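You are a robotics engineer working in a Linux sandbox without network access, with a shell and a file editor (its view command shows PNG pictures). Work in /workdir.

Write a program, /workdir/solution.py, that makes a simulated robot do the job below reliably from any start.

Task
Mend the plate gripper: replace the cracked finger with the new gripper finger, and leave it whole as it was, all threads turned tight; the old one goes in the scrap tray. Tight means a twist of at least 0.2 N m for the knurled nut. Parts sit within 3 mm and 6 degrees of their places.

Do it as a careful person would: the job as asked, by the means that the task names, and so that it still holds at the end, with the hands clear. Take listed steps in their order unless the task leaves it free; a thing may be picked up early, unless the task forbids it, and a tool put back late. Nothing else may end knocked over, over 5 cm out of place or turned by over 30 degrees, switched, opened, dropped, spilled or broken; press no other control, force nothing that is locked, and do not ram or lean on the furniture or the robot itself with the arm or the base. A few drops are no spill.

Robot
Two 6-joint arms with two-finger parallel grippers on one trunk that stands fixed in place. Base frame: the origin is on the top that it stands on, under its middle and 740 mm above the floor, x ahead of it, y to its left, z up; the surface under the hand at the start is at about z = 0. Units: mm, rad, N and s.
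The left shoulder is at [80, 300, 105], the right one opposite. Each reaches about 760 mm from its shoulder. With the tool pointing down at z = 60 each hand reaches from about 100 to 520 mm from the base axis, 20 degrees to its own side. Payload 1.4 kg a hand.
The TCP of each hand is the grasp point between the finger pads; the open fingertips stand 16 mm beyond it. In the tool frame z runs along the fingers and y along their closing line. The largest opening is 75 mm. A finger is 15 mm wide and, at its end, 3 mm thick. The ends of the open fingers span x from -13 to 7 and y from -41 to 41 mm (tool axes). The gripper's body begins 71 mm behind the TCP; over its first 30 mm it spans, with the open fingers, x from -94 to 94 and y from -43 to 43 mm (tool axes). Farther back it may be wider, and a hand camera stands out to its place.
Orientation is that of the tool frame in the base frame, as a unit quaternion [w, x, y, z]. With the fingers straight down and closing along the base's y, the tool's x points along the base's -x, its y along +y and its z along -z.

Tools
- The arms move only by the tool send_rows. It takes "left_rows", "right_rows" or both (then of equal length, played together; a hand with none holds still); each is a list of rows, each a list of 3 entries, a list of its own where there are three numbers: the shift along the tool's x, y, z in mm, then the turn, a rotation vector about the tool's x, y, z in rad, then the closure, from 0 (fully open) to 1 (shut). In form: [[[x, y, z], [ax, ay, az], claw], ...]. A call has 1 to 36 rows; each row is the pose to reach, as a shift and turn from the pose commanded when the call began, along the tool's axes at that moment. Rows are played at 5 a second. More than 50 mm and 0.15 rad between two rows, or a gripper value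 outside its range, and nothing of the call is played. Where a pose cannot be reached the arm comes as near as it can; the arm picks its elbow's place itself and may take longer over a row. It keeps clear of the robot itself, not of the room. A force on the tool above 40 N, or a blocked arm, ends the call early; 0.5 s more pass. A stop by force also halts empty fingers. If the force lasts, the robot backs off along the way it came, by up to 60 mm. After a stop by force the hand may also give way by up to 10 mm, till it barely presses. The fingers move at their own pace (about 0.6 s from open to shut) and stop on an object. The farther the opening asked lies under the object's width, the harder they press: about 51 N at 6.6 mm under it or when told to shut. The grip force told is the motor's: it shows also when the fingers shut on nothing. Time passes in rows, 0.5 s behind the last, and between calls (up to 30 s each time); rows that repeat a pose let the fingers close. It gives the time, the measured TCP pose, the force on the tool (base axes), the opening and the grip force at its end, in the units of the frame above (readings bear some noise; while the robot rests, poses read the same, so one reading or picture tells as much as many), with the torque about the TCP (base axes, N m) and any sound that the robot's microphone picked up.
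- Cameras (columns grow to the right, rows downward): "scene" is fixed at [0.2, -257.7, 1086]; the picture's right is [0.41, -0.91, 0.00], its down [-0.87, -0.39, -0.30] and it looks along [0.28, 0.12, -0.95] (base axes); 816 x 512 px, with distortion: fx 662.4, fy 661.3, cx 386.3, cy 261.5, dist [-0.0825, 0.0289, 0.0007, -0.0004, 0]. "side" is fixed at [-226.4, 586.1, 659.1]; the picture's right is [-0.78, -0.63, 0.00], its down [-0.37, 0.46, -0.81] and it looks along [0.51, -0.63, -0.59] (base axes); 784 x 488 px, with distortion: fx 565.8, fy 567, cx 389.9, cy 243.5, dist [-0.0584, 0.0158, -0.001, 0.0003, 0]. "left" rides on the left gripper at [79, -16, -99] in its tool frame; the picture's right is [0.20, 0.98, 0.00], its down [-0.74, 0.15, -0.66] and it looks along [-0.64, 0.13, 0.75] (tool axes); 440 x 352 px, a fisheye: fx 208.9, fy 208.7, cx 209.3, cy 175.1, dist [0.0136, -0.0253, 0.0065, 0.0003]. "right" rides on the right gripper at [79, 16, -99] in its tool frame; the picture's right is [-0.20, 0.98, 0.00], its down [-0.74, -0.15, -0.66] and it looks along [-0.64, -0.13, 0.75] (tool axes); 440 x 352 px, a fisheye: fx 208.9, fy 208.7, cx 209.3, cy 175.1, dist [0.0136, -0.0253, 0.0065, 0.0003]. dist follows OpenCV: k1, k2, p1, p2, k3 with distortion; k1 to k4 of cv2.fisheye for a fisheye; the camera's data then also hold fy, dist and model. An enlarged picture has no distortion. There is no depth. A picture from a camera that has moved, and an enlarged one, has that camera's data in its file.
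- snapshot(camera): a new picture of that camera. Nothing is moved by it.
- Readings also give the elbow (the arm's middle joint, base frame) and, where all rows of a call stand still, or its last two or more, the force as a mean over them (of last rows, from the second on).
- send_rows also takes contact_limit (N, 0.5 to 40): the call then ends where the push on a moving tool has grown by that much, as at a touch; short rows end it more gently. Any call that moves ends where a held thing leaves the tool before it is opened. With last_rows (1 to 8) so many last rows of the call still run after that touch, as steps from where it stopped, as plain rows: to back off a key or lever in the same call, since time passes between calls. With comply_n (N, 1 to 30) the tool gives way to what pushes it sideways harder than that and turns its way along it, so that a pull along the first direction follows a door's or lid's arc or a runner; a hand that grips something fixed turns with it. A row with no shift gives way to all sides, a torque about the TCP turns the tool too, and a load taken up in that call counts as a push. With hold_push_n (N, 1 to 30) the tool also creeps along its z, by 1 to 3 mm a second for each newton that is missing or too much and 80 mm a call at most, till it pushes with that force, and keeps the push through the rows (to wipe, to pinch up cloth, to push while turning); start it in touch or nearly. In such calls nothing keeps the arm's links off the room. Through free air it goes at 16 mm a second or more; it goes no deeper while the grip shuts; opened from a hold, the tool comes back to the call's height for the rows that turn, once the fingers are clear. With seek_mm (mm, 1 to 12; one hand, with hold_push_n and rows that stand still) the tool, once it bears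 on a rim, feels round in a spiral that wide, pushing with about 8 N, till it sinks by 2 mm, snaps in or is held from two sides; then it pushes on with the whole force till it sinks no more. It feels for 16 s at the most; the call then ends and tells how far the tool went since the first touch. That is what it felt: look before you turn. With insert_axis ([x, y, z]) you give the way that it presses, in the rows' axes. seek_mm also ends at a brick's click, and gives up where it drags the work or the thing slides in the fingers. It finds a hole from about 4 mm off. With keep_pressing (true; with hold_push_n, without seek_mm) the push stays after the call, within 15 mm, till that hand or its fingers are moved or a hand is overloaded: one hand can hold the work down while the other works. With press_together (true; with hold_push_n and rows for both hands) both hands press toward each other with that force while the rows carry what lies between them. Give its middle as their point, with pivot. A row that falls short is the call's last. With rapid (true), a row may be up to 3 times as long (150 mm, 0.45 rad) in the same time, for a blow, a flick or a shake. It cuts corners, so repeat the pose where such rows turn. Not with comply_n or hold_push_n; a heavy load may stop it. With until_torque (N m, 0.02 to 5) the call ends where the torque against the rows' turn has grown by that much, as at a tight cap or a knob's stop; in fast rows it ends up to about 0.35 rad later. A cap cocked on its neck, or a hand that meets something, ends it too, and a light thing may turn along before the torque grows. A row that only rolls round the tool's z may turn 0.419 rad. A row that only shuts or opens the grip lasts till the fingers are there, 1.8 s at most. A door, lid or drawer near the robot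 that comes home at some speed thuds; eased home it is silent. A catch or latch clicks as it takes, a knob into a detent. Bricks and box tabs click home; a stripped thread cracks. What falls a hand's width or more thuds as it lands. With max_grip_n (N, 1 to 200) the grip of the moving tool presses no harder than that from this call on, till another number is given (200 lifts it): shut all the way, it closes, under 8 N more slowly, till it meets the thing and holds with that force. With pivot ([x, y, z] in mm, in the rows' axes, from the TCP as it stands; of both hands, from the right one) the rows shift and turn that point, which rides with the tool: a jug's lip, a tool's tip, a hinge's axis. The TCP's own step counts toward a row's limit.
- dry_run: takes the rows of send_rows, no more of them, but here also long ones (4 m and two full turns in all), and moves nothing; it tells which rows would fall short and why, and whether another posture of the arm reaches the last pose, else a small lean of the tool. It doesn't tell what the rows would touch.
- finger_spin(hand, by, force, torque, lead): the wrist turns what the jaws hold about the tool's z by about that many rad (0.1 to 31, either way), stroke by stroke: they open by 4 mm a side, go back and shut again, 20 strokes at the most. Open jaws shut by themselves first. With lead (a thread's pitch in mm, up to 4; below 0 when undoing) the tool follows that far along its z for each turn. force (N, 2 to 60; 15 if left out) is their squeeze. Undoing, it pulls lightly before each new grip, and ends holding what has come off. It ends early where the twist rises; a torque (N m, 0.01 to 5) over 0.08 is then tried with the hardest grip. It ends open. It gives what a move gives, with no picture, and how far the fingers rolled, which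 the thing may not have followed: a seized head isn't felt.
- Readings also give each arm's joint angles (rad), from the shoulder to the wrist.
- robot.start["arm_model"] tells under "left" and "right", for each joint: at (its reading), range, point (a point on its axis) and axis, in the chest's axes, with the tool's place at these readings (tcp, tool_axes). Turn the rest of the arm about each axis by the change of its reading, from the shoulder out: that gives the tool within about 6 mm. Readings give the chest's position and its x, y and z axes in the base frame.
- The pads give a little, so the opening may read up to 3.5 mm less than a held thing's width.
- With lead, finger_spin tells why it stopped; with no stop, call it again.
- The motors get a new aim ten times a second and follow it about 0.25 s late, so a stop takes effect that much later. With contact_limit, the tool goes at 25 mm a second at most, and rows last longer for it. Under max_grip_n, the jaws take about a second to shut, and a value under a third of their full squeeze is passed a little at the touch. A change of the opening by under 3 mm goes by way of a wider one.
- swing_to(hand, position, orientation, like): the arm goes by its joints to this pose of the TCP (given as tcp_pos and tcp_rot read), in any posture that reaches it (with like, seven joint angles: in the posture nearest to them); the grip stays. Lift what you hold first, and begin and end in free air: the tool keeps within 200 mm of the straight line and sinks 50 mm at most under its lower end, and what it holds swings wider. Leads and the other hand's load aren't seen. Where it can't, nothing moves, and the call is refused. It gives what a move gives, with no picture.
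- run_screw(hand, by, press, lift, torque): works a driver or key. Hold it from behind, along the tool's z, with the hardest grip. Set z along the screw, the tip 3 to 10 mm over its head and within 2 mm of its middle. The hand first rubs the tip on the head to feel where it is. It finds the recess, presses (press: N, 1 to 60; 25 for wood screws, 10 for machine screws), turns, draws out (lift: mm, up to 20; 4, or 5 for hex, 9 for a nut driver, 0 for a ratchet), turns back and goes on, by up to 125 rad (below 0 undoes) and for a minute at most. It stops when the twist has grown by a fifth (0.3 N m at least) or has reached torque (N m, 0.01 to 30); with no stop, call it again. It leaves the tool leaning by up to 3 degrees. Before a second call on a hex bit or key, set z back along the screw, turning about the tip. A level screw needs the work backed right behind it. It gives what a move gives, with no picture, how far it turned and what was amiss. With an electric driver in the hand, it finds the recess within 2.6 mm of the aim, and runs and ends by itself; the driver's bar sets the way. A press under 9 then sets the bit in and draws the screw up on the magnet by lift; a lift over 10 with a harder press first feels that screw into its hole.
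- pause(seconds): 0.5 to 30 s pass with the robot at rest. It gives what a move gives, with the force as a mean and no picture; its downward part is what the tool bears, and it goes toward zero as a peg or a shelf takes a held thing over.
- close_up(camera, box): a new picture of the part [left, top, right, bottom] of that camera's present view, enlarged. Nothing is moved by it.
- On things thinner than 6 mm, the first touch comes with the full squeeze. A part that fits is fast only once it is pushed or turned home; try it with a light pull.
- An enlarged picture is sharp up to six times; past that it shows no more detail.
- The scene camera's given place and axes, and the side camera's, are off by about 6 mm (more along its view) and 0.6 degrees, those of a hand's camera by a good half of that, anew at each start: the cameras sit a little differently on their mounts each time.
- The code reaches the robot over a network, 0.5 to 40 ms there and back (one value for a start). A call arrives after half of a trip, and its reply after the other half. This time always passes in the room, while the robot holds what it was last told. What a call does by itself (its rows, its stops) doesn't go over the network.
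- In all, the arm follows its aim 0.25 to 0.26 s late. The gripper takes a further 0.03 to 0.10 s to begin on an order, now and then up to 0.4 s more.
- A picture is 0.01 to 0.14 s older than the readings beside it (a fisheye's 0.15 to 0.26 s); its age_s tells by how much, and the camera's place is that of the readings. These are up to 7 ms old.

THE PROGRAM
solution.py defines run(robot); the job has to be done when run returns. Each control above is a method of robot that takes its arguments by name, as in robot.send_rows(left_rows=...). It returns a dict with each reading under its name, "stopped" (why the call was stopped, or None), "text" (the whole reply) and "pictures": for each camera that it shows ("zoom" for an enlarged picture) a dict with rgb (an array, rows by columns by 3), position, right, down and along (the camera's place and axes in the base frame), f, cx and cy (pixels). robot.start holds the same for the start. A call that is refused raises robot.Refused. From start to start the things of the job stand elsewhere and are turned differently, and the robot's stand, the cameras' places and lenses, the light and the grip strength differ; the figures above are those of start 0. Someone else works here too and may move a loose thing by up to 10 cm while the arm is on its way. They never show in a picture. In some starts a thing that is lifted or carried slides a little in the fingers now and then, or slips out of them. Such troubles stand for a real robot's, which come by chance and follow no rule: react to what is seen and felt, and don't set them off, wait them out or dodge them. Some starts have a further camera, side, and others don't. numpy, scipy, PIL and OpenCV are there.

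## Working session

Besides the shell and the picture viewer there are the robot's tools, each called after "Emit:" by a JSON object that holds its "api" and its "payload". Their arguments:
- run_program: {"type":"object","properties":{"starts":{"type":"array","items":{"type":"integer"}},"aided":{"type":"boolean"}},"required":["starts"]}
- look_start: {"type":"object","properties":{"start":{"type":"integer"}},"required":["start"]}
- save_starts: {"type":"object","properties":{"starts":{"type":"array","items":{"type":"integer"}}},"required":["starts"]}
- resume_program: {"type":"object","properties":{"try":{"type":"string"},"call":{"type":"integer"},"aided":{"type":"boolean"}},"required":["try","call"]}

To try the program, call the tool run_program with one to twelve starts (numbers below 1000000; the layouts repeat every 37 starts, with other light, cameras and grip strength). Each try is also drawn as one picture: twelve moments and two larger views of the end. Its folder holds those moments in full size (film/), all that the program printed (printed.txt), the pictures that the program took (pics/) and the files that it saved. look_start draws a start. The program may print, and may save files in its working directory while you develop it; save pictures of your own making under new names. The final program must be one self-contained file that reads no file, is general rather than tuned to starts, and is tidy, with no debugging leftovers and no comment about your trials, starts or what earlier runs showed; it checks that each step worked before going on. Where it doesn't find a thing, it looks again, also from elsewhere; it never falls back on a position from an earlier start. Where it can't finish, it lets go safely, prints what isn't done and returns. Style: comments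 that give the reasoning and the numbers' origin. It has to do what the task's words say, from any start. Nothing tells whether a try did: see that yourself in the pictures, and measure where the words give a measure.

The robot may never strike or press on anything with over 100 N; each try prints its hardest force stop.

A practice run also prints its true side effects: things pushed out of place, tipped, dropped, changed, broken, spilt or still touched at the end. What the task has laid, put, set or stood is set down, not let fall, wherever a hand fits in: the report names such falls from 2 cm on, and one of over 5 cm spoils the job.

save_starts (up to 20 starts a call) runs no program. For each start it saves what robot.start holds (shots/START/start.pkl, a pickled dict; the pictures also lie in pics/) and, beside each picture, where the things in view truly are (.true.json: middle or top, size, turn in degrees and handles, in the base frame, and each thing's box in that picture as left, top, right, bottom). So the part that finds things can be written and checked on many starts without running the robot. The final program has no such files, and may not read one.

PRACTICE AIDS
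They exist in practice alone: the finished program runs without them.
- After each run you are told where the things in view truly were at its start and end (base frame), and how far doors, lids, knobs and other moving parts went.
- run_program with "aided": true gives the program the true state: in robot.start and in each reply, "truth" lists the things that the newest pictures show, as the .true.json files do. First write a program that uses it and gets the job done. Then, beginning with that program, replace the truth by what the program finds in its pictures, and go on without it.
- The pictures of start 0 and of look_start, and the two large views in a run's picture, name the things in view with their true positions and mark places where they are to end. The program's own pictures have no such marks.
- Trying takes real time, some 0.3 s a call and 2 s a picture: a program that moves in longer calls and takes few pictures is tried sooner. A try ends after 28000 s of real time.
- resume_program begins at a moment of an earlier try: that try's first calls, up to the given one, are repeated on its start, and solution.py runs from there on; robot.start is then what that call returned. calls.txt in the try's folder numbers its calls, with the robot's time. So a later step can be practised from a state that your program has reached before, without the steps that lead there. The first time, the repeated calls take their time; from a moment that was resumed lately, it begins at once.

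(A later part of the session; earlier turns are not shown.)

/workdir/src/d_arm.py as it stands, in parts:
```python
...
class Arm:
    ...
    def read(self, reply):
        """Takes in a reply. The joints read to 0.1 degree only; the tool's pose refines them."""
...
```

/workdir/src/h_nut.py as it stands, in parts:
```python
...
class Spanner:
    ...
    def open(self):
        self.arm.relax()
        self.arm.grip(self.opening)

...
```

View /tmp/m.png

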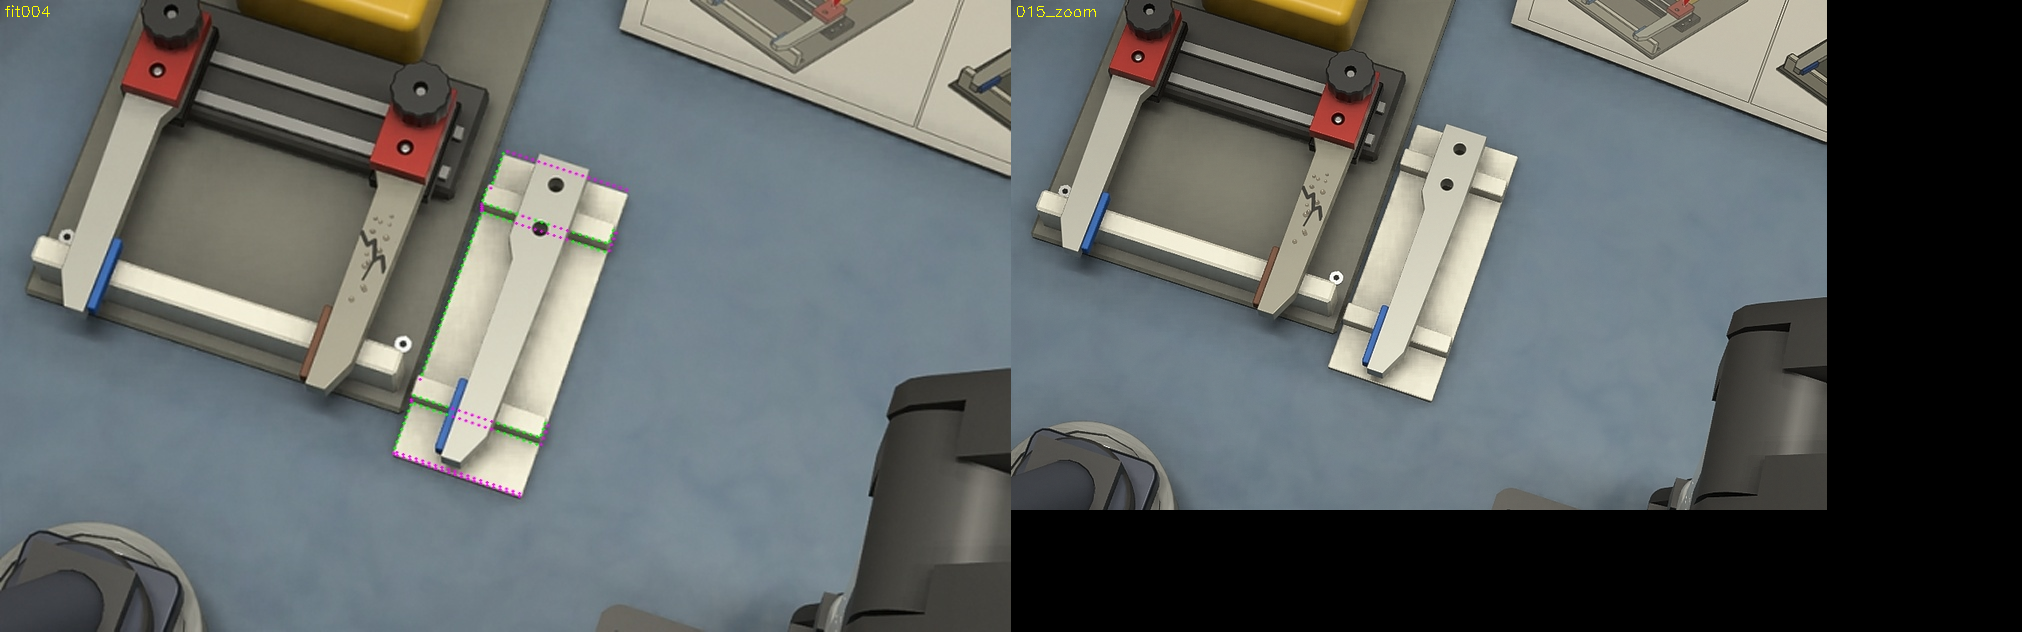

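```bash
cd /workdir && python3 - <<'E'
import glob,re,collections
S=collections.defaultdict(list)
for f in sorted(glob.glob('runs/0[34]*/trace.txt')):
    t=open(f).read()
    if '> survey' not in t: continue
    t=re.split(r'\n> ',t.split('> survey')[1])[0]
    per=collections.defaultdict(list)
    for m in re.finditer(r'hunt ([a-z ]+) (\d\.\d\d)/(\d+)',t): per[m[1]].append((float(m[2]),int(m[3])))
    for k,v in per.items():
        v.sort(reverse=True); S[k].append(v[0]); S[k+' others']+=v[1:]
for k,v in S.items():
    v.sort(); print(k,len(v),(v[:9] if 'others' not in k else v[::-1][:14]))
E
python3 - <<'E'
import cv2
im=cv2.imread('/workdir/runs/040_start61/fit004.jpg'); cv2.imwrite('/tmp/m.png',cv2.resize(im[135:510,375:650],None,fx=2.6,fy=2.6,interpolation=cv2.INTER_CUBIC))
E
```

```text
plate gripper 41 [(0.7, 320), (0.7, 321), (0.72, 322), (0.72, 322), (0.72, 331), (0.72, 332), (0.72, 332), (0.73, 323), (0.73, 324)]
plate gripper others 0 []
leaflet 40 [(0.83, 53), (0.89, 56), (0.9, 82), (0.92, 55), (0.93, 82), (0.93, 82), (0.93, 113), (0.93, 114), (0.93, 114)]
leaflet others 4 [(0.97, 38), (0.97, 37), (0.56, 14), (0.12, 2)]
scrap tray 41 [(0.61, 162), (0.63, 248), (0.64, 242), (0.66, 277), (0.66, 277), (0.66, 277), (0.66, 278), (0.69, 272), (0.71, 280)]
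scrap tray others 0 []
spares rest 41 [(0.45, 120), (0.5, 103), (0.51, 100), (0.51, 100), (0.51, 100), (0.51, 101), (0.51, 105), (0.51, 108), (0.51, 109)]
spares rest others 26 [(0.5, 103), (0.5, 103), (0.45, 120), (0.32, 38), (0.3, 11), (0.28, 47), (0.27, 68), (0.27, 67), (0.26, 43), (0.25, 57), (0.25, 57), (0.24, 39), (0.22, 22), (0.18, 30)]
new finger 39 [(0.49, 151), (0.5, 152), (0.5, 152), (0.52, 159), (0.67, 203), (0.67, 203), (0.68, 204), (0.68, 205), (0.69, 207)]
new finger others 0 []
```

View /tmp/m.png

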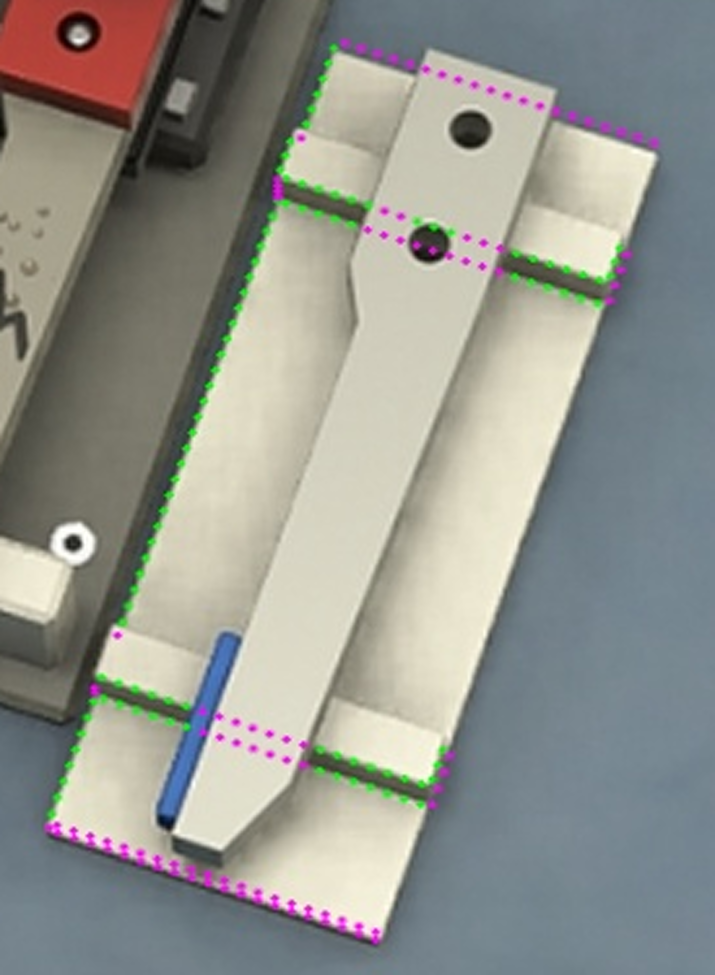

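```bash
cd /workdir && ls && wc -l src/*.py && cat w/build.sh
```

```text
pics
runs
shots
solution.py
src
start0
w
  106 src/a_geom.py
  284 src/b_vision.py
  147 src/c_models.py
  236 src/d_arm.py
  377 src/e_eyes.py
  203 src/f_plan.py
  206 src/g_hands.py
  144 src/h_nut.py
  137 src/i_job.py
 1840 total
#!/bin/bash
# usage: w/build.sh extra.py...  -> solution.py = src/*.py + extras
cd /workdir; cat src/[a-z]_*.py "$@" > solution.py; python3 -c "import ast;ast.parse(open('solution.py').read())"
```

```bash
cd /workdir && cat src/a_*.py src/b_*.py src/c_*.py
```

```text
from contextlib import suppress
from functools import partial
from itertools import islice

import cv2
import numpy as np
from scipy.optimize import least_squares, linprog
from scipy.spatial import ConvexHull
from scipy.spatial.transform import Rotation

inv = np.linalg.inv
norm = np.linalg.norm


class Trouble(Exception):
    """A step that could not be done; the text says which."""


class Lost(Exception):
    """The things given are not where they were thought to be; with none, the whole bench needs a look."""


# ---------------------------------------------------------------- geometry
# A pose is a 4 x 4 matrix; lengths are in mm and angles in rad.

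def turn(vector):
    return Rotation.from_rotvec(vector).as_matrix()


def pose(position=(0, 0, 0), rotation=np.eye(3)):
    T = np.eye(4)
    T[:3, :3], T[:3, 3] = rotation, position
    return T


def flat(x, y, z, yaw=0.0):
    """The pose of a thing that lies level."""
    return pose((x, y, z), turn([0, 0, yaw]))


def nudge(step):
    """The pose of a shift and a rotation vector, given as six numbers."""
    return pose(step[:3], turn(step[3:]))


def twist(T):
    """The inverse of nudge."""
    return np.r_[T[:3, 3], Rotation.from_matrix(T[:3, :3]).as_rotvec()]


def gap(A, B):
    """Shift and turn from pose A to pose B, in base axes."""
    return twist(pose(B[:3, 3] - A[:3, 3], B[:3, :3] @ A[:3, :3].T))


def moved(T, step):
    """The inverse of gap."""
    return pose(T[:3, 3] + step[:3], turn(step[3:]) @ T[:3, :3])


def adjoint(T):
    """Turns a small motion in a pose's own axes into one in the outer axes, about their origin."""
    A = np.kron(np.eye(2), T[:3, :3])
    A[:3, 3:] = np.cross(T[:3, 3], T[:3, :3].T).T
    return A


def raised(T, height):
    return pose((0, 0, height)) @ T


def apply(T, points):
    return np.asarray(points, float) @ T[:3, :3].T + T[:3, 3]


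def unit(v):
    return v / (norm(v, axis=-1, keepdims=True) + 1e-12)


def wrapped(angle):
    return (angle + np.pi) % (2 * np.pi) - np.pi


def heading(T):
    return np.arctan2(T[1, 0], T[0, 0])


def roll_of(T):
    """How far a pose is rolled from level about its own x axis."""
    return np.arctan2(T[2, 1], T[2, 2])


def backed(tool, distance):
    return tool @ pose((0, 0, -distance))


def tilt(T):
    """The angle between a pose's z axis and the vertical."""
    return np.arccos(min(1.0, abs(T[2, 2])))


def downward(position, yaw=0.0, pitch=0.0):
    """A tool that points down, with its camera looking towards yaw. With pitch the
    fingertips lean that way too, about the line along which the jaws close."""
    return pose(position, turn([0, 0, yaw]) @ turn([0, np.pi - pitch, 0]))


# ---------------------------------------------------------------- edge fitting

class View:
    """A picture, scaled down to a focal length of f at most, with its lens and the pose that
    the robot gives for its camera."""

    def __init__(self, picture, f=np.inf):
        self.f = min(f, picture["f"])
        scale = self.f / picture["f"]
        self.rgb = cv2.resize(picture["rgb"], None, fx=scale, fy=scale, interpolation=cv2.INTER_AREA)
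        cx, cy = (np.array([picture["cx"], picture["cy"]]) + 0.5) * scale - 0.5
        self.K = np.array([[self.f, 0, cx], [0, picture.get("fy", picture["f"]) * scale, cy], [0, 0, 1]])
        self.model = picture.get("model")
        self.dist = np.array(picture.get("dist", np.zeros(5)), float)
        axes = np.array([picture["right"], picture["down"], picture["along"]]).T
        self.pose = pose(picture["position"], Rotation.from_matrix(axes).as_matrix())
        self.slopes = {}

    def pixels(self, P):
        """Where points given in camera axes appear."""
        if self.model == "fisheye":
            r = np.hypot(P[..., 0], P[..., 1]) + 1e-9
            angle = np.arctan2(r, P[..., 2])
            bent = angle * np.polyval(np.r_[self.dist[::-1], 1], angle ** 2)
            x, y = P[..., 0] * bent / r, P[..., 1] * bent / r
        else:
            depth = np.maximum(P[..., 2], 1e-3)
            x, y = P[..., 0] / depth, P[..., 1] / depth
            k1, k2, p1, p2, k3 = self.dist
            r2 = x * x + y * y
            gain = np.polyval([k3, k2, k1, 1], r2)
            x, y = (x * gain + 2 * p1 * x * y + p2 * (r2 + 2 * x * x),
                    y * gain + 2 * p2 * x * y + p1 * (r2 + 2 * y * y))
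        return np.stack([x, y], -1) * np.diag(self.K)[:2] + self.K[:2, 2]

    def rays(self, uv):
        undo = cv2.fisheye.undistortPoints if self.model == "fisheye" else cv2.undistortPoints
        xy = undo(np.asarray(uv, float).reshape(-1, 1, 2), self.K, self.dist).reshape(-1, 2)
        return unit(np.c_[xy, np.ones(len(xy))])

    def shows(self, uv, margin=3):
        h, w = self.rgb.shape[:2]
        off = np.abs(uv - [(w - 1) / 2, (h - 1) / 2])
        ok = (off < [w / 2 - margin, h / 2 - margin]).all(-1)
        if self.model == "fisheye":  # its picture is a disc as wide as the frame
            ok &= norm(off, axis=-1) < w / 2 - 4 - margin
        return ok

    def slope(self, blur):
        """Colour gradients relative to the local brightness, so that shade matters little.
        A step of s in log colour gives a peak of about s."""
        if blur not in self.slopes:
            rgb = self.rgb.astype(np.float32)
            level = cv2.GaussianBlur(rgb, (0, 0), 2.5 * blur) + DARK_LEVEL
            soft = cv2.GaussianBlur(rgb, (0, 0), blur)
            self.slopes[blur] = [cv2.Sobel(soft, cv2.CV_32F, *way) * (2.5 * blur / 8) / level
                                 for way in ((1, 0), (0, 1))]
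        return self.slopes[blur]


class Shape:
    """A rigid thing made of convex solids (corner points, colours), with points along its edges.
    A glossy one mirrors what is around it, so its edges may show as steps of any colour."""

    def __init__(self, solids, spacing=3.0, glossy=False):
        self.glossy = glossy
        self.planes, self.balls, points, ways = [], [], [], []
        self.colours = np.array([colours for _, colours in solids], float)
        self.corners = np.vstack([corners for corners, _ in solids])
        for corners, _ in solids:
            hull = ConvexHull(corners)
            faces = hull.equations
            self.planes.append(faces[np.unique(faces.round(4) + 0.0, axis=0, return_index=True)[1]])
            self.balls.append(((corners.max(0) + corners.min(0)) / 2, norm(np.ptp(corners, axis=0)) / 2))
            for face, neighbours in enumerate(hull.neighbors):
                for k, other in enumerate(neighbours):
                    a, b = corners[np.delete(hull.simplices[face], k)]
                    if other > face and faces[face, :3] @ faces[other, :3] < 0.9999 and norm(b - a) > 0.3:
                        n = max(1, round(norm(b - a) / spacing))
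                        points += [a + (b - a) * (i + 0.5) / n for i in range(n)]
                        ways += [unit(b - a)] * n
        self.points, self.ways = np.array(points), np.array(ways)
        self.middle = (self.corners.max(0) + self.corners.min(0)) / 2
        # Points well inside each solid that is more than a spot.
        self.cores = [(corners + corners.mean(0)) / 2 for corners, _ in solids if np.ptp(corners, axis=0).min() > 1]

    def room(self, points, far):
        """How near the nearest of some points comes, up to far; a little too near at corners."""
        for planes, (centre, radius) in zip(self.planes, self.balls):
            near = points[((points - centre) ** 2).sum(1) < max(radius + far, 0) ** 2]
            if len(near):
                far = min(far, (near @ planes[:, :3].T + planes[:, 3]).max(1).min())
        return far


def cast(things, rays, up):
    """Depth and colour that rays from the camera meet among (shape, pose in camera) pairs."""
    depth = np.full(len(rays), np.inf)
    colour = np.tile(np.array(TABLE, float), (len(rays), 1))
    for shape, T in things:
        origin, ways, top = inv(T)[:3, 3], rays @ T[:3, :3], up @ T[:3, :3]
        for planes, (centre, radius), colours in zip(shape.planes, shape.balls, shape.colours):
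            along = ways @ (centre - origin)
            near = np.flatnonzero(((centre - origin) @ (centre - origin) - along ** 2 < radius ** 2)
                                  & (along - radius < depth))
            if not len(near):
                continue
            facing = ways[near] @ planes[:, :3].T
            facing[np.abs(facing) < 1e-9] = 1e-9
            reach = -(planes[:, :3] @ origin + planes[:, 3]) / facing
            entries = np.where(facing < 0, reach, -np.inf)
            entry, leave = entries.max(1), np.where(facing > 0, reach, np.inf).min(1)
            hit = (0 < entry) & (entry < np.minimum(leave, depth[near]))
            depth[near[hit]] = entry[hit]
            sideways = planes[entries[hit].argmax(1), :3] @ top < 0.6
            colour[near[hit]] = colours[sideways.astype(int)]
    return depth, colour


class Outline:
    """The edge points of a shape that a view should show, with the colour step across each."""

    def __init__(self, view, shape, T, others, up):
        self.view, self.glossy = view, shape.glossy
        P = apply(T, shape.points)
        seen = np.flatnonzero(view.shows(view.pixels(P)) & (P[:, 2] > 10))
        P, ways = P[seen], shape.ways[seen] @ T[:3, :3].T
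        distance, rays = norm(P, axis=1), unit(P)
        across = np.cross(rays, ways)
        end_on = norm(across, axis=1) < 0.25
        across = unit(across)

        def sides(which, angle):
            offset = angle * across[which]
            depth, colour = cast([(shape, T)] + others,
                                 unit(np.vstack([rays[which] - offset, rays[which] + offset])), up)
            return depth.reshape(2, -1), np.log(colour + DARK_LEVEL).reshape(2, -1, 3)

        depth, colour = sides(slice(None), 0.05 / distance[:, None])
        step = colour[1] - colour[0]
        keep = np.flatnonzero((np.abs(depth.min(0) - distance) < 1) & (norm(step, axis=1) > 0.25) & ~end_on)
        # A face under 1.5 px wide blurs into the next one and would shift the edge.
        keep = keep[np.abs(sides(keep, 1.5 / view.f)[1] - colour[:, keep]).sum((0, 2)) < 0.4]
        self.points = shape.points[seen[keep]]
        self.step, self.size = unit(step[keep]), norm(step[keep], axis=1)
        uv = view.pixels(P[keep])
        normals = unit(view.pixels(P[keep] + 0.1 * ways[keep]) - uv)[:, ::-1] * [-1, 1]
        side = ((view.pixels(P[keep] + 0.1 * across[keep]) - uv) * normals).sum(1)
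        self.normals = normals * np.sign(side)[:, None]

    def strength(self, uv, blur, which=slice(None)):
        """How well the picture shows each point's step at its row of pixels uv."""
        uv, normals = uv.astype(np.float32), self.normals[which]
        gx, gy = [cv2.remap(g, uv[..., 0], uv[..., 1], cv2.INTER_LINEAR) for g in self.view.slope(blur)]
        nx, ny = normals[:, :1, None], normals[:, 1:, None]
        across, along = gx * nx + gy * ny, gy * nx - gx * ny
        if self.glossy:
            return norm(across, axis=-1) - norm(along, axis=-1)
        step = self.step[which, None]
        return (across * step).sum(-1) - 0.5 * np.abs((along * step).sum(-1))

    def some(self, most):
        return np.linspace(0, len(self.points) - 1, min(len(self.points), most)).astype(int)

    def score(self, uv, blur, which):
        """The mean strength for each column of uv, capped so that no single edge decides."""
        return np.clip(self.strength(uv, blur, which), -0.15, 0.4).mean(0)

    def match(self, T, reach, blur):
        """Looks for each step within reach pixels across its edge; keeps places and weights."""
        uv = self.view.pixels(apply(T, self.points))
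        offsets = np.arange(-reach - 1, reach + 1.01, 0.5)
        s = self.strength(uv[:, None] + offsets[None, :, None] * self.normals[:, None], blur)
        mid = s[:, 1:-1]
        peak = (mid >= s[:, :-2]) & (mid > s[:, 2:]) & (mid > 0.06)
        worth = peak * np.minimum(mid / self.size[:, None], 0.6) * np.exp(-0.5 * (offsets[1:-1] / reach) ** 2)
        best, row = worth.argmax(1) + 1, np.arange(len(s))
        a, b, c = s[row, best - 1], s[row, best], s[row, best + 1]
        offset = offsets[best] + 0.5 * np.clip(0.5 * (a - c) / np.minimum(a - 2 * b + c, -1e-6), -1, 1)
        self.found = uv + offset[:, None] * self.normals
        self.weight = (worth.max(1) > 0) * np.clip(b / 0.25, 0, 1)

    def misfit(self, T):
        return ((self.view.pixels(apply(T, self.points)) - self.found) * self.normals).sum(1)


def tone(rgb, dull=1.0):
    """Log colour, with that share of its brightness taken out."""
    logs = np.log(np.asarray(rgb, np.float32) + DARK_LEVEL)
    return logs - dull * logs.mean(-1, keepdims=True)


def discord(view, shape, T, others, up):
    """How far the picture's hue is from a shape's own, in the worst of its solids. Light and glare make up to 1."""
    worst = 0.0
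    for core in shape.cores:
        P = apply(T, core)
        uv, (depth, colour) = view.pixels(P), cast([(shape, T)], unit(P), up)
        seen = view.shows(uv) & (depth < cast(others, unit(P), up)[0])
        if seen.sum() > 3:
            columns, rows = uv[seen].round().astype(int).T
            own = tone(colour[seen])
            off = norm(tone(view.rgb[rows, columns]) - own, axis=1)
            worst = max(worst, np.median(off / (0.3 + 0.2 * norm(own, axis=1))))
    return worst


def lattice(reach, step):
    steps = np.arange(-(reach // step), reach // step + 1) * step
    return np.stack(np.meshgrid(steps, steps), -1).reshape(-1, 2)


def slide(outline, T, angle, rolls=(0,), scales=(1,)):
    """For a camera that is turned by up to that angle: the pose whose outline fits best."""
    view = outline.view
    blur = 2.0 if angle * view.f < 45 else 3.0
    which, shifts = outline.some(300), lattice(angle * view.f, blur)
    centre = apply(T, outline.points).mean(0)
    best = -np.inf
    for roll in rolls:
        for scale in scales:
            trial = pose(centre * scale, turn(unit(centre) * roll)) @ pose(-centre) @ T
            score = outline.score(view.pixels(apply(trial, outline.points[which]))[:, None] + shifts, blur, which)
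            if score.max() > best:
                best, chosen, shift = score.max(), trial, shifts[score.argmax()]
    a, b = view.rays([view.pixels(centre), view.pixels(centre) + shift])
    return pose(rotation=turn(np.cross(a, b))) @ chosen


def sweep(outline, T, level, reach, blur=3.0):
    """For a thing that lies up to reach mm aside on a level (two axes): the best score and pose."""
    which = outline.some(120)
    shifts = lattice(reach, blur * norm(T[:3, 3]) / outline.view.f) @ level
    score = outline.score(outline.view.pixels(apply(T, outline.points[which])[:, None] + shifts), blur, which)
    return score.max(), pose(shifts[score.argmax()]) @ T


class Fit:
    """The pose of a shape in a camera, fitted to the edges in one or more of its views.

    T is the first guess and prior the pose that is expected, within spread (three shifts and
    three turns, in the axes of frame). others are the things around it and up is the vertical.
    All are in camera axes. share tells how much of the outline was found, info how firmly the
    edges fix the pose, and worth ranks fits: a wrong pose may show more edges, but it misses more of them.
    A glossy shape's edges say nothing of its colours; hued tells whether they are right.
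    """

    def __init__(self, views, shape, T, prior, spread, frame, others, up):
        self.share, self.count, self.info = 0.0, 0, np.zeros((6, 6))
        scaled = adjoint(inv(frame) @ prior) / np.array(spread)[:, None]
        firmness = scaled.T @ scaled
        for reach in (8, 8, 5, 3, 2):
            self.outlines = [o for o in (Outline(v, shape, T, others, up) for v in views) if len(o.points) > 5]
            if not self.outlines:
                break
            for outline in self.outlines:
                outline.match(T, reach, max(0.8, reach / 4))
            scale = max(0.35, reach / 4)
            found = np.concatenate([o.weight for o in self.outlines])
            for _ in range(4):
                r = self.misfit(T)
                J = np.stack([(self.misfit(T @ nudge(1e-4 * e)) - r) / 1e-4 for e in np.eye(6)], 1)
                # Far matches count little, and neighbours on one edge share about two thirds of their error.
                weight = 0.3 * found / (1 + (r / scale) ** 2) ** 2 / scale ** 2
                self.info = J.T @ (J * weight[:, None])
                pull = J.T @ (weight * r) + firmness @ twist(inv(prior) @ T)
                T = T @ nudge(-np.linalg.solve(self.info + firmness, pull))
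            self.good = (found > 0) & (np.abs(self.misfit(T)) < 1)
            self.share, self.count = self.good.mean(), self.good.sum()
        self.T, self.worth = T, self.count * self.share ** 3
        self.hued = not shape.glossy or discord(views[0], shape, T, others, up) < 1

    def misfit(self, T):
        return np.concatenate([o.misfit(T) for o in self.outlines])


def best_fit(view, shape, guesses, frame, reach, spread, others, up, prior=None, most=4):
    """Tries each guess up to reach mm aside along the x and y of frame, and fits the best few."""
    outlines = [(Outline(view, shape, T, others, up), T) for T in guesses]
    trials = [sweep(outline, T, frame[:3, :2].T, reach) for outline, T in outlines if len(outline.points) > 15]
    starts = [T for _, T in sorted(trials, key=lambda trial: -trial[0])[:most]] + [prior] * (prior is not None)
    fits = [Fit([view], shape, T, T if prior is None else prior, spread, frame, others, up) for T in starts]
    return max(fits, key=lambda fit: (fit.hued, fit.worth), default=None)

# ---------------------------------------------------------------- the things
# Sizes were measured by fitting these solids to pictures taken from all round; they hold to
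# about 0.2 mm. Colours (top, side) are rough: only the way in which they change at an edge counts.

TABLE = (120, 142, 165)
STEEL = ((205, 198, 182), (140, 134, 120))
PLATE = ((140, 135, 120), (105, 100, 90))
RED = ((205, 62, 52), (140, 35, 28))
BLACK = ((30, 29, 27), (26, 25, 23))
KNOB = ((62, 60, 56), (38, 36, 34))
CASTING = ((68, 65, 60), (48, 46, 42))
RAIL = ((170, 165, 155), (80, 76, 70))
WHITE = ((248, 243, 230), (150, 146, 135))
YELLOW = ((225, 165, 30), (200, 145, 25))
BLUE = ((60, 115, 195), (35, 80, 160))
BROWN = ((165, 100, 68), (115, 65, 42))
PAPER = (235, 225, 200)
GRIPPER = ((42, 41, 40), (42, 41, 40))
DARK_LEVEL = 40  # added before ratios are taken, so that grain in dark parts doesn't count

SPAN = 116.0  # between the two studs
PIN = -22.0   # the locating pin, from its stud
HEAD, TIP = -10.0, -135.0  # of a finger, likewise
FINGER_SEAT, CLAMP_SEAT, NUT_SEAT = 36.6, 47.3, 57.0  # heights of the parts' undersides
FINGER_THICK, CLAMP_THICK, NUT_HEIGHT = 10.7, 9.7, 17.4
STUD_TOP, PIN_TOP = 70.0, 56.0
TRAY_FLOOR, REST_TOP = 4.0, 17.0
NUT_GRIP = 18.5


def prism(outline, z0, z1):
    return np.array([[x, y, z] for z in (z0, z1) for x, y in outline], float)


def box(x0, x1, y0, y1, z0, z1):
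    return prism([(x0, y0), (x1, y0), (x1, y1), (x0, y1)], z0, z1)


def lathe(x, y, *rings, sides=16):
    """A round solid about (x, y), from (radius, height) pairs."""
    return np.array([[x + r * np.cos(a), y + r * np.sin(a), z] for r, z in rings
                     for a in np.arange(sides) * 2 * np.pi / sides])


def hole(x, radius, z, colour):
    """A hole is drawn as a dark spot."""
    return lathe(x, 0, (radius, z - 0.02), (radius, z + 0.02)), (colour, colour)


def rounded(x0, x1, y0, y1, z0, z1, r):
    """A box whose upright and upper edges are rounded."""
    centres = [(x1 - r, y1 - r), (x0 + r, y1 - r), (x0 + r, y0 + r), (x1 - r, y0 + r)]
    rings = [(r, z0)] + [(r * np.cos(e), z1 - r + r * np.sin(e)) for e in np.arange(4) * np.pi / 6]
    return np.array([[x + out * np.cos(a), y + out * np.sin(a), z] for out, z in rings
                     for k, (x, y) in enumerate(centres) for a in (2 * k + np.arange(3)) * np.pi / 4])


# Each loose part has its origin in its underside, on the stud's axis, and x away from the finger's tip.

def finger_solids(body, pad):
    return [(prism([(11.4, -12.2), (11.4, 12.2), (-30, 12.2), (-40.2, 7.05), (-32.7, -11.95)], 0, FINGER_THICK), body),
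            (prism([(-32.7, -11.95), (-40.2, 7.05), (-135, 7.05), (-135, -1.95), (-120, -8.9)], 0, FINGER_THICK), body),
            (box(-132, -98.1, 7.05, 10.9, 1.8, 9.4), pad)] + [
        hole(x, 3.6, z, (45, 38, 34)) for x in (0, PIN) for z in (0, FINGER_THICK)]


def clamp_solids():
    return [(box(-32.7, 10.7, -12.6, 12.6, 0, CLAMP_THICK), RED),
            hole(0, 3.8, CLAMP_THICK, (70, 18, 15)), hole(PIN, 3.8, CLAMP_THICK, (70, 18, 15))]


def nut_solids():
    return [(lathe(0, 0, (12.9, 4.3), (12.9, 16.6), (12.2, NUT_HEIGHT), sides=24), KNOB),
            (lathe(0, 0, (8, 0), (8, 4.3)), KNOB), hole(0, 3.2, NUT_HEIGHT, (18, 17, 16))]


def lifted(solids, height):
    return [(corners + [0, 0, height], colours) for corners, colours in solids]


def unit_solids():
    """The plate gripper without its nuts and what comes off. Its origin is on the table, under the stud of the
    side to be mended; x points to the motor and y to the other stud."""
    def across(x0, x1, y, z0, z1):
        return box(x0, x1, y, SPAN - y, z0, z1)

    both = [(box(-33.7, 13.3, -13.65, 13.65, 27.5, FINGER_SEAT), BLACK),
            (lathe(-93.1, -21.95, (4, 6.8), (4, 7)), WHITE)]
    sound = lifted(finger_solids(WHITE, BLUE), FINGER_SEAT) + lifted(clamp_solids(), CLAMP_SEAT)
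    pins = [(lathe(x, 0, (3, FINGER_SEAT), (3, top - 1.3), (1.8, top), sides=12), STEEL)
            for x, top in ((0, STUD_TOP), (PIN, PIN_TOP))]
    return both + pins + [(corners * [1, -1, 1] + [0, SPAN, 0], colours) for corners, colours in both + sound] + [
        (across(-123, 153.6, -31.8, 0, 6.8), PLATE), (across(-116.2, -103.95, -27.1, 6.8, 35.2), WHITE),
        (across(-23.2, 30.6, -20.95, 6.8, 19.1), CASTING), (across(-20.2, -13.1, -18.3, 19.1, 26), RAIL),
        (across(-0.05, 6.95, -18.3, 19.1, 26), RAIL), (rounded(30.8, 112.8, 14, SPAN - 14, 8.8, 62, 5.1), YELLOW),
        (across(141.2, 150.3, 8.8, 6.8, 74.9), (PLATE[0], (80, 76, 68)))]


def rest_solids():
    return [(box(-75, 75, -30, 30, 0, 4.8), STEEL)] + [
        (box(x - 4, x + 4, -30, 30, 4.8, REST_TOP), STEEL) for x in (-47.5, 47.5)]


def tray_solids():
    """Its walls lean outward by 3 mm, and its corners are cut."""
    def ring(inset, z):
        corner = np.array([[95, 49], [89, 55]]) - inset * np.array([[1, 0.4], [0.4, 1]])
        return prism(np.vstack([corner, corner[::-1] * [-1, 1], -corner, corner[::-1] * [1, -1]]), z, z)[:8]

    rings = np.array([ring(0, 30), ring(3, 30), ring(3, 0), ring(6, 0)])
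    return [(prism(rings[3, :, :2], 0, TRAY_FLOOR), RED)] + [(rings[:, [k - 1, k]].reshape(-1, 3), RED) for k in range(8)]


def leaflet_solids():
    """An A3 board that leans back on a stand; x points away from the reader."""
    board = [[x, y, z] for x, z in ((-94, 2), (-91, 0), (50, 267), (53, 265)) for y in (-210, 210)]
    stand = [[x, y, z] for x, z in ((-88, 0), (96, 0), (30, 215)) for y in (-150, 150)]
    return [(np.array(board, float), (PAPER, PAPER)), (np.array(stand, float), (TABLE, TABLE))]


def robot_solids():
    """The robot's post, the plates that its arms stand on, and the room round their bases that the
    arms themselves keep out of; in the base frame."""
    return [(lathe(0, 0, (42, 0), (42, 30)), PLATE), (lathe(0, 0, (25, 30), (25, 300)), GRIPPER)] + [
        solid for y in (-300, 300) for solid in ((box(25, 97, y - 100, y + 100, 0, 12), PLATE),
                                                 (lathe(60, y, (68, 0), (68, 220)), GRIPPER))]


def jaw_solids(opening):
    """The robot's own two jaws, in tool axes."""
    kink = [[7.85, -0.3, -13.4], [7.85, 6.85, -13.4], [-16.9, 0, -1], [-16.9, 4.85, -1]]
    tip = [[7.55, 0, 13.8], [7.55, 2.2, 13.8], [-3.5, 0, 14.25], [-3.5, 1.6, 14.25]]
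    root = [[7.45, 1.75, -55], [7.45, 24.45, -55], [14.85, 1.75, -67], [14.85, 19.6, -67]]
    back = [[-65.5, y, z] for y in (3.1, 17.6) for z in (-57, -67)]
    return [((np.array(corners) + [0, opening / 2, 0]) * [1, side, 1], GRIPPER)
            for side in (1, -1) for corners in (tip + kink, kink + root + back)]


PALM = [(box(-75, 20, -50, 50, -100, -69), GRIPPER)]


def body_solids(eye):
    """The gripper's body as the task gives it, and its camera, at eye, on a stalk."""
    camera = np.vstack([box(-17, 17, -17, 17, -17, 17) + eye, [[0, 0, -190]]])
    return [(box(-94, 22, -50, 50, -190, -71), GRIPPER), (camera, GRIPPER)]
```

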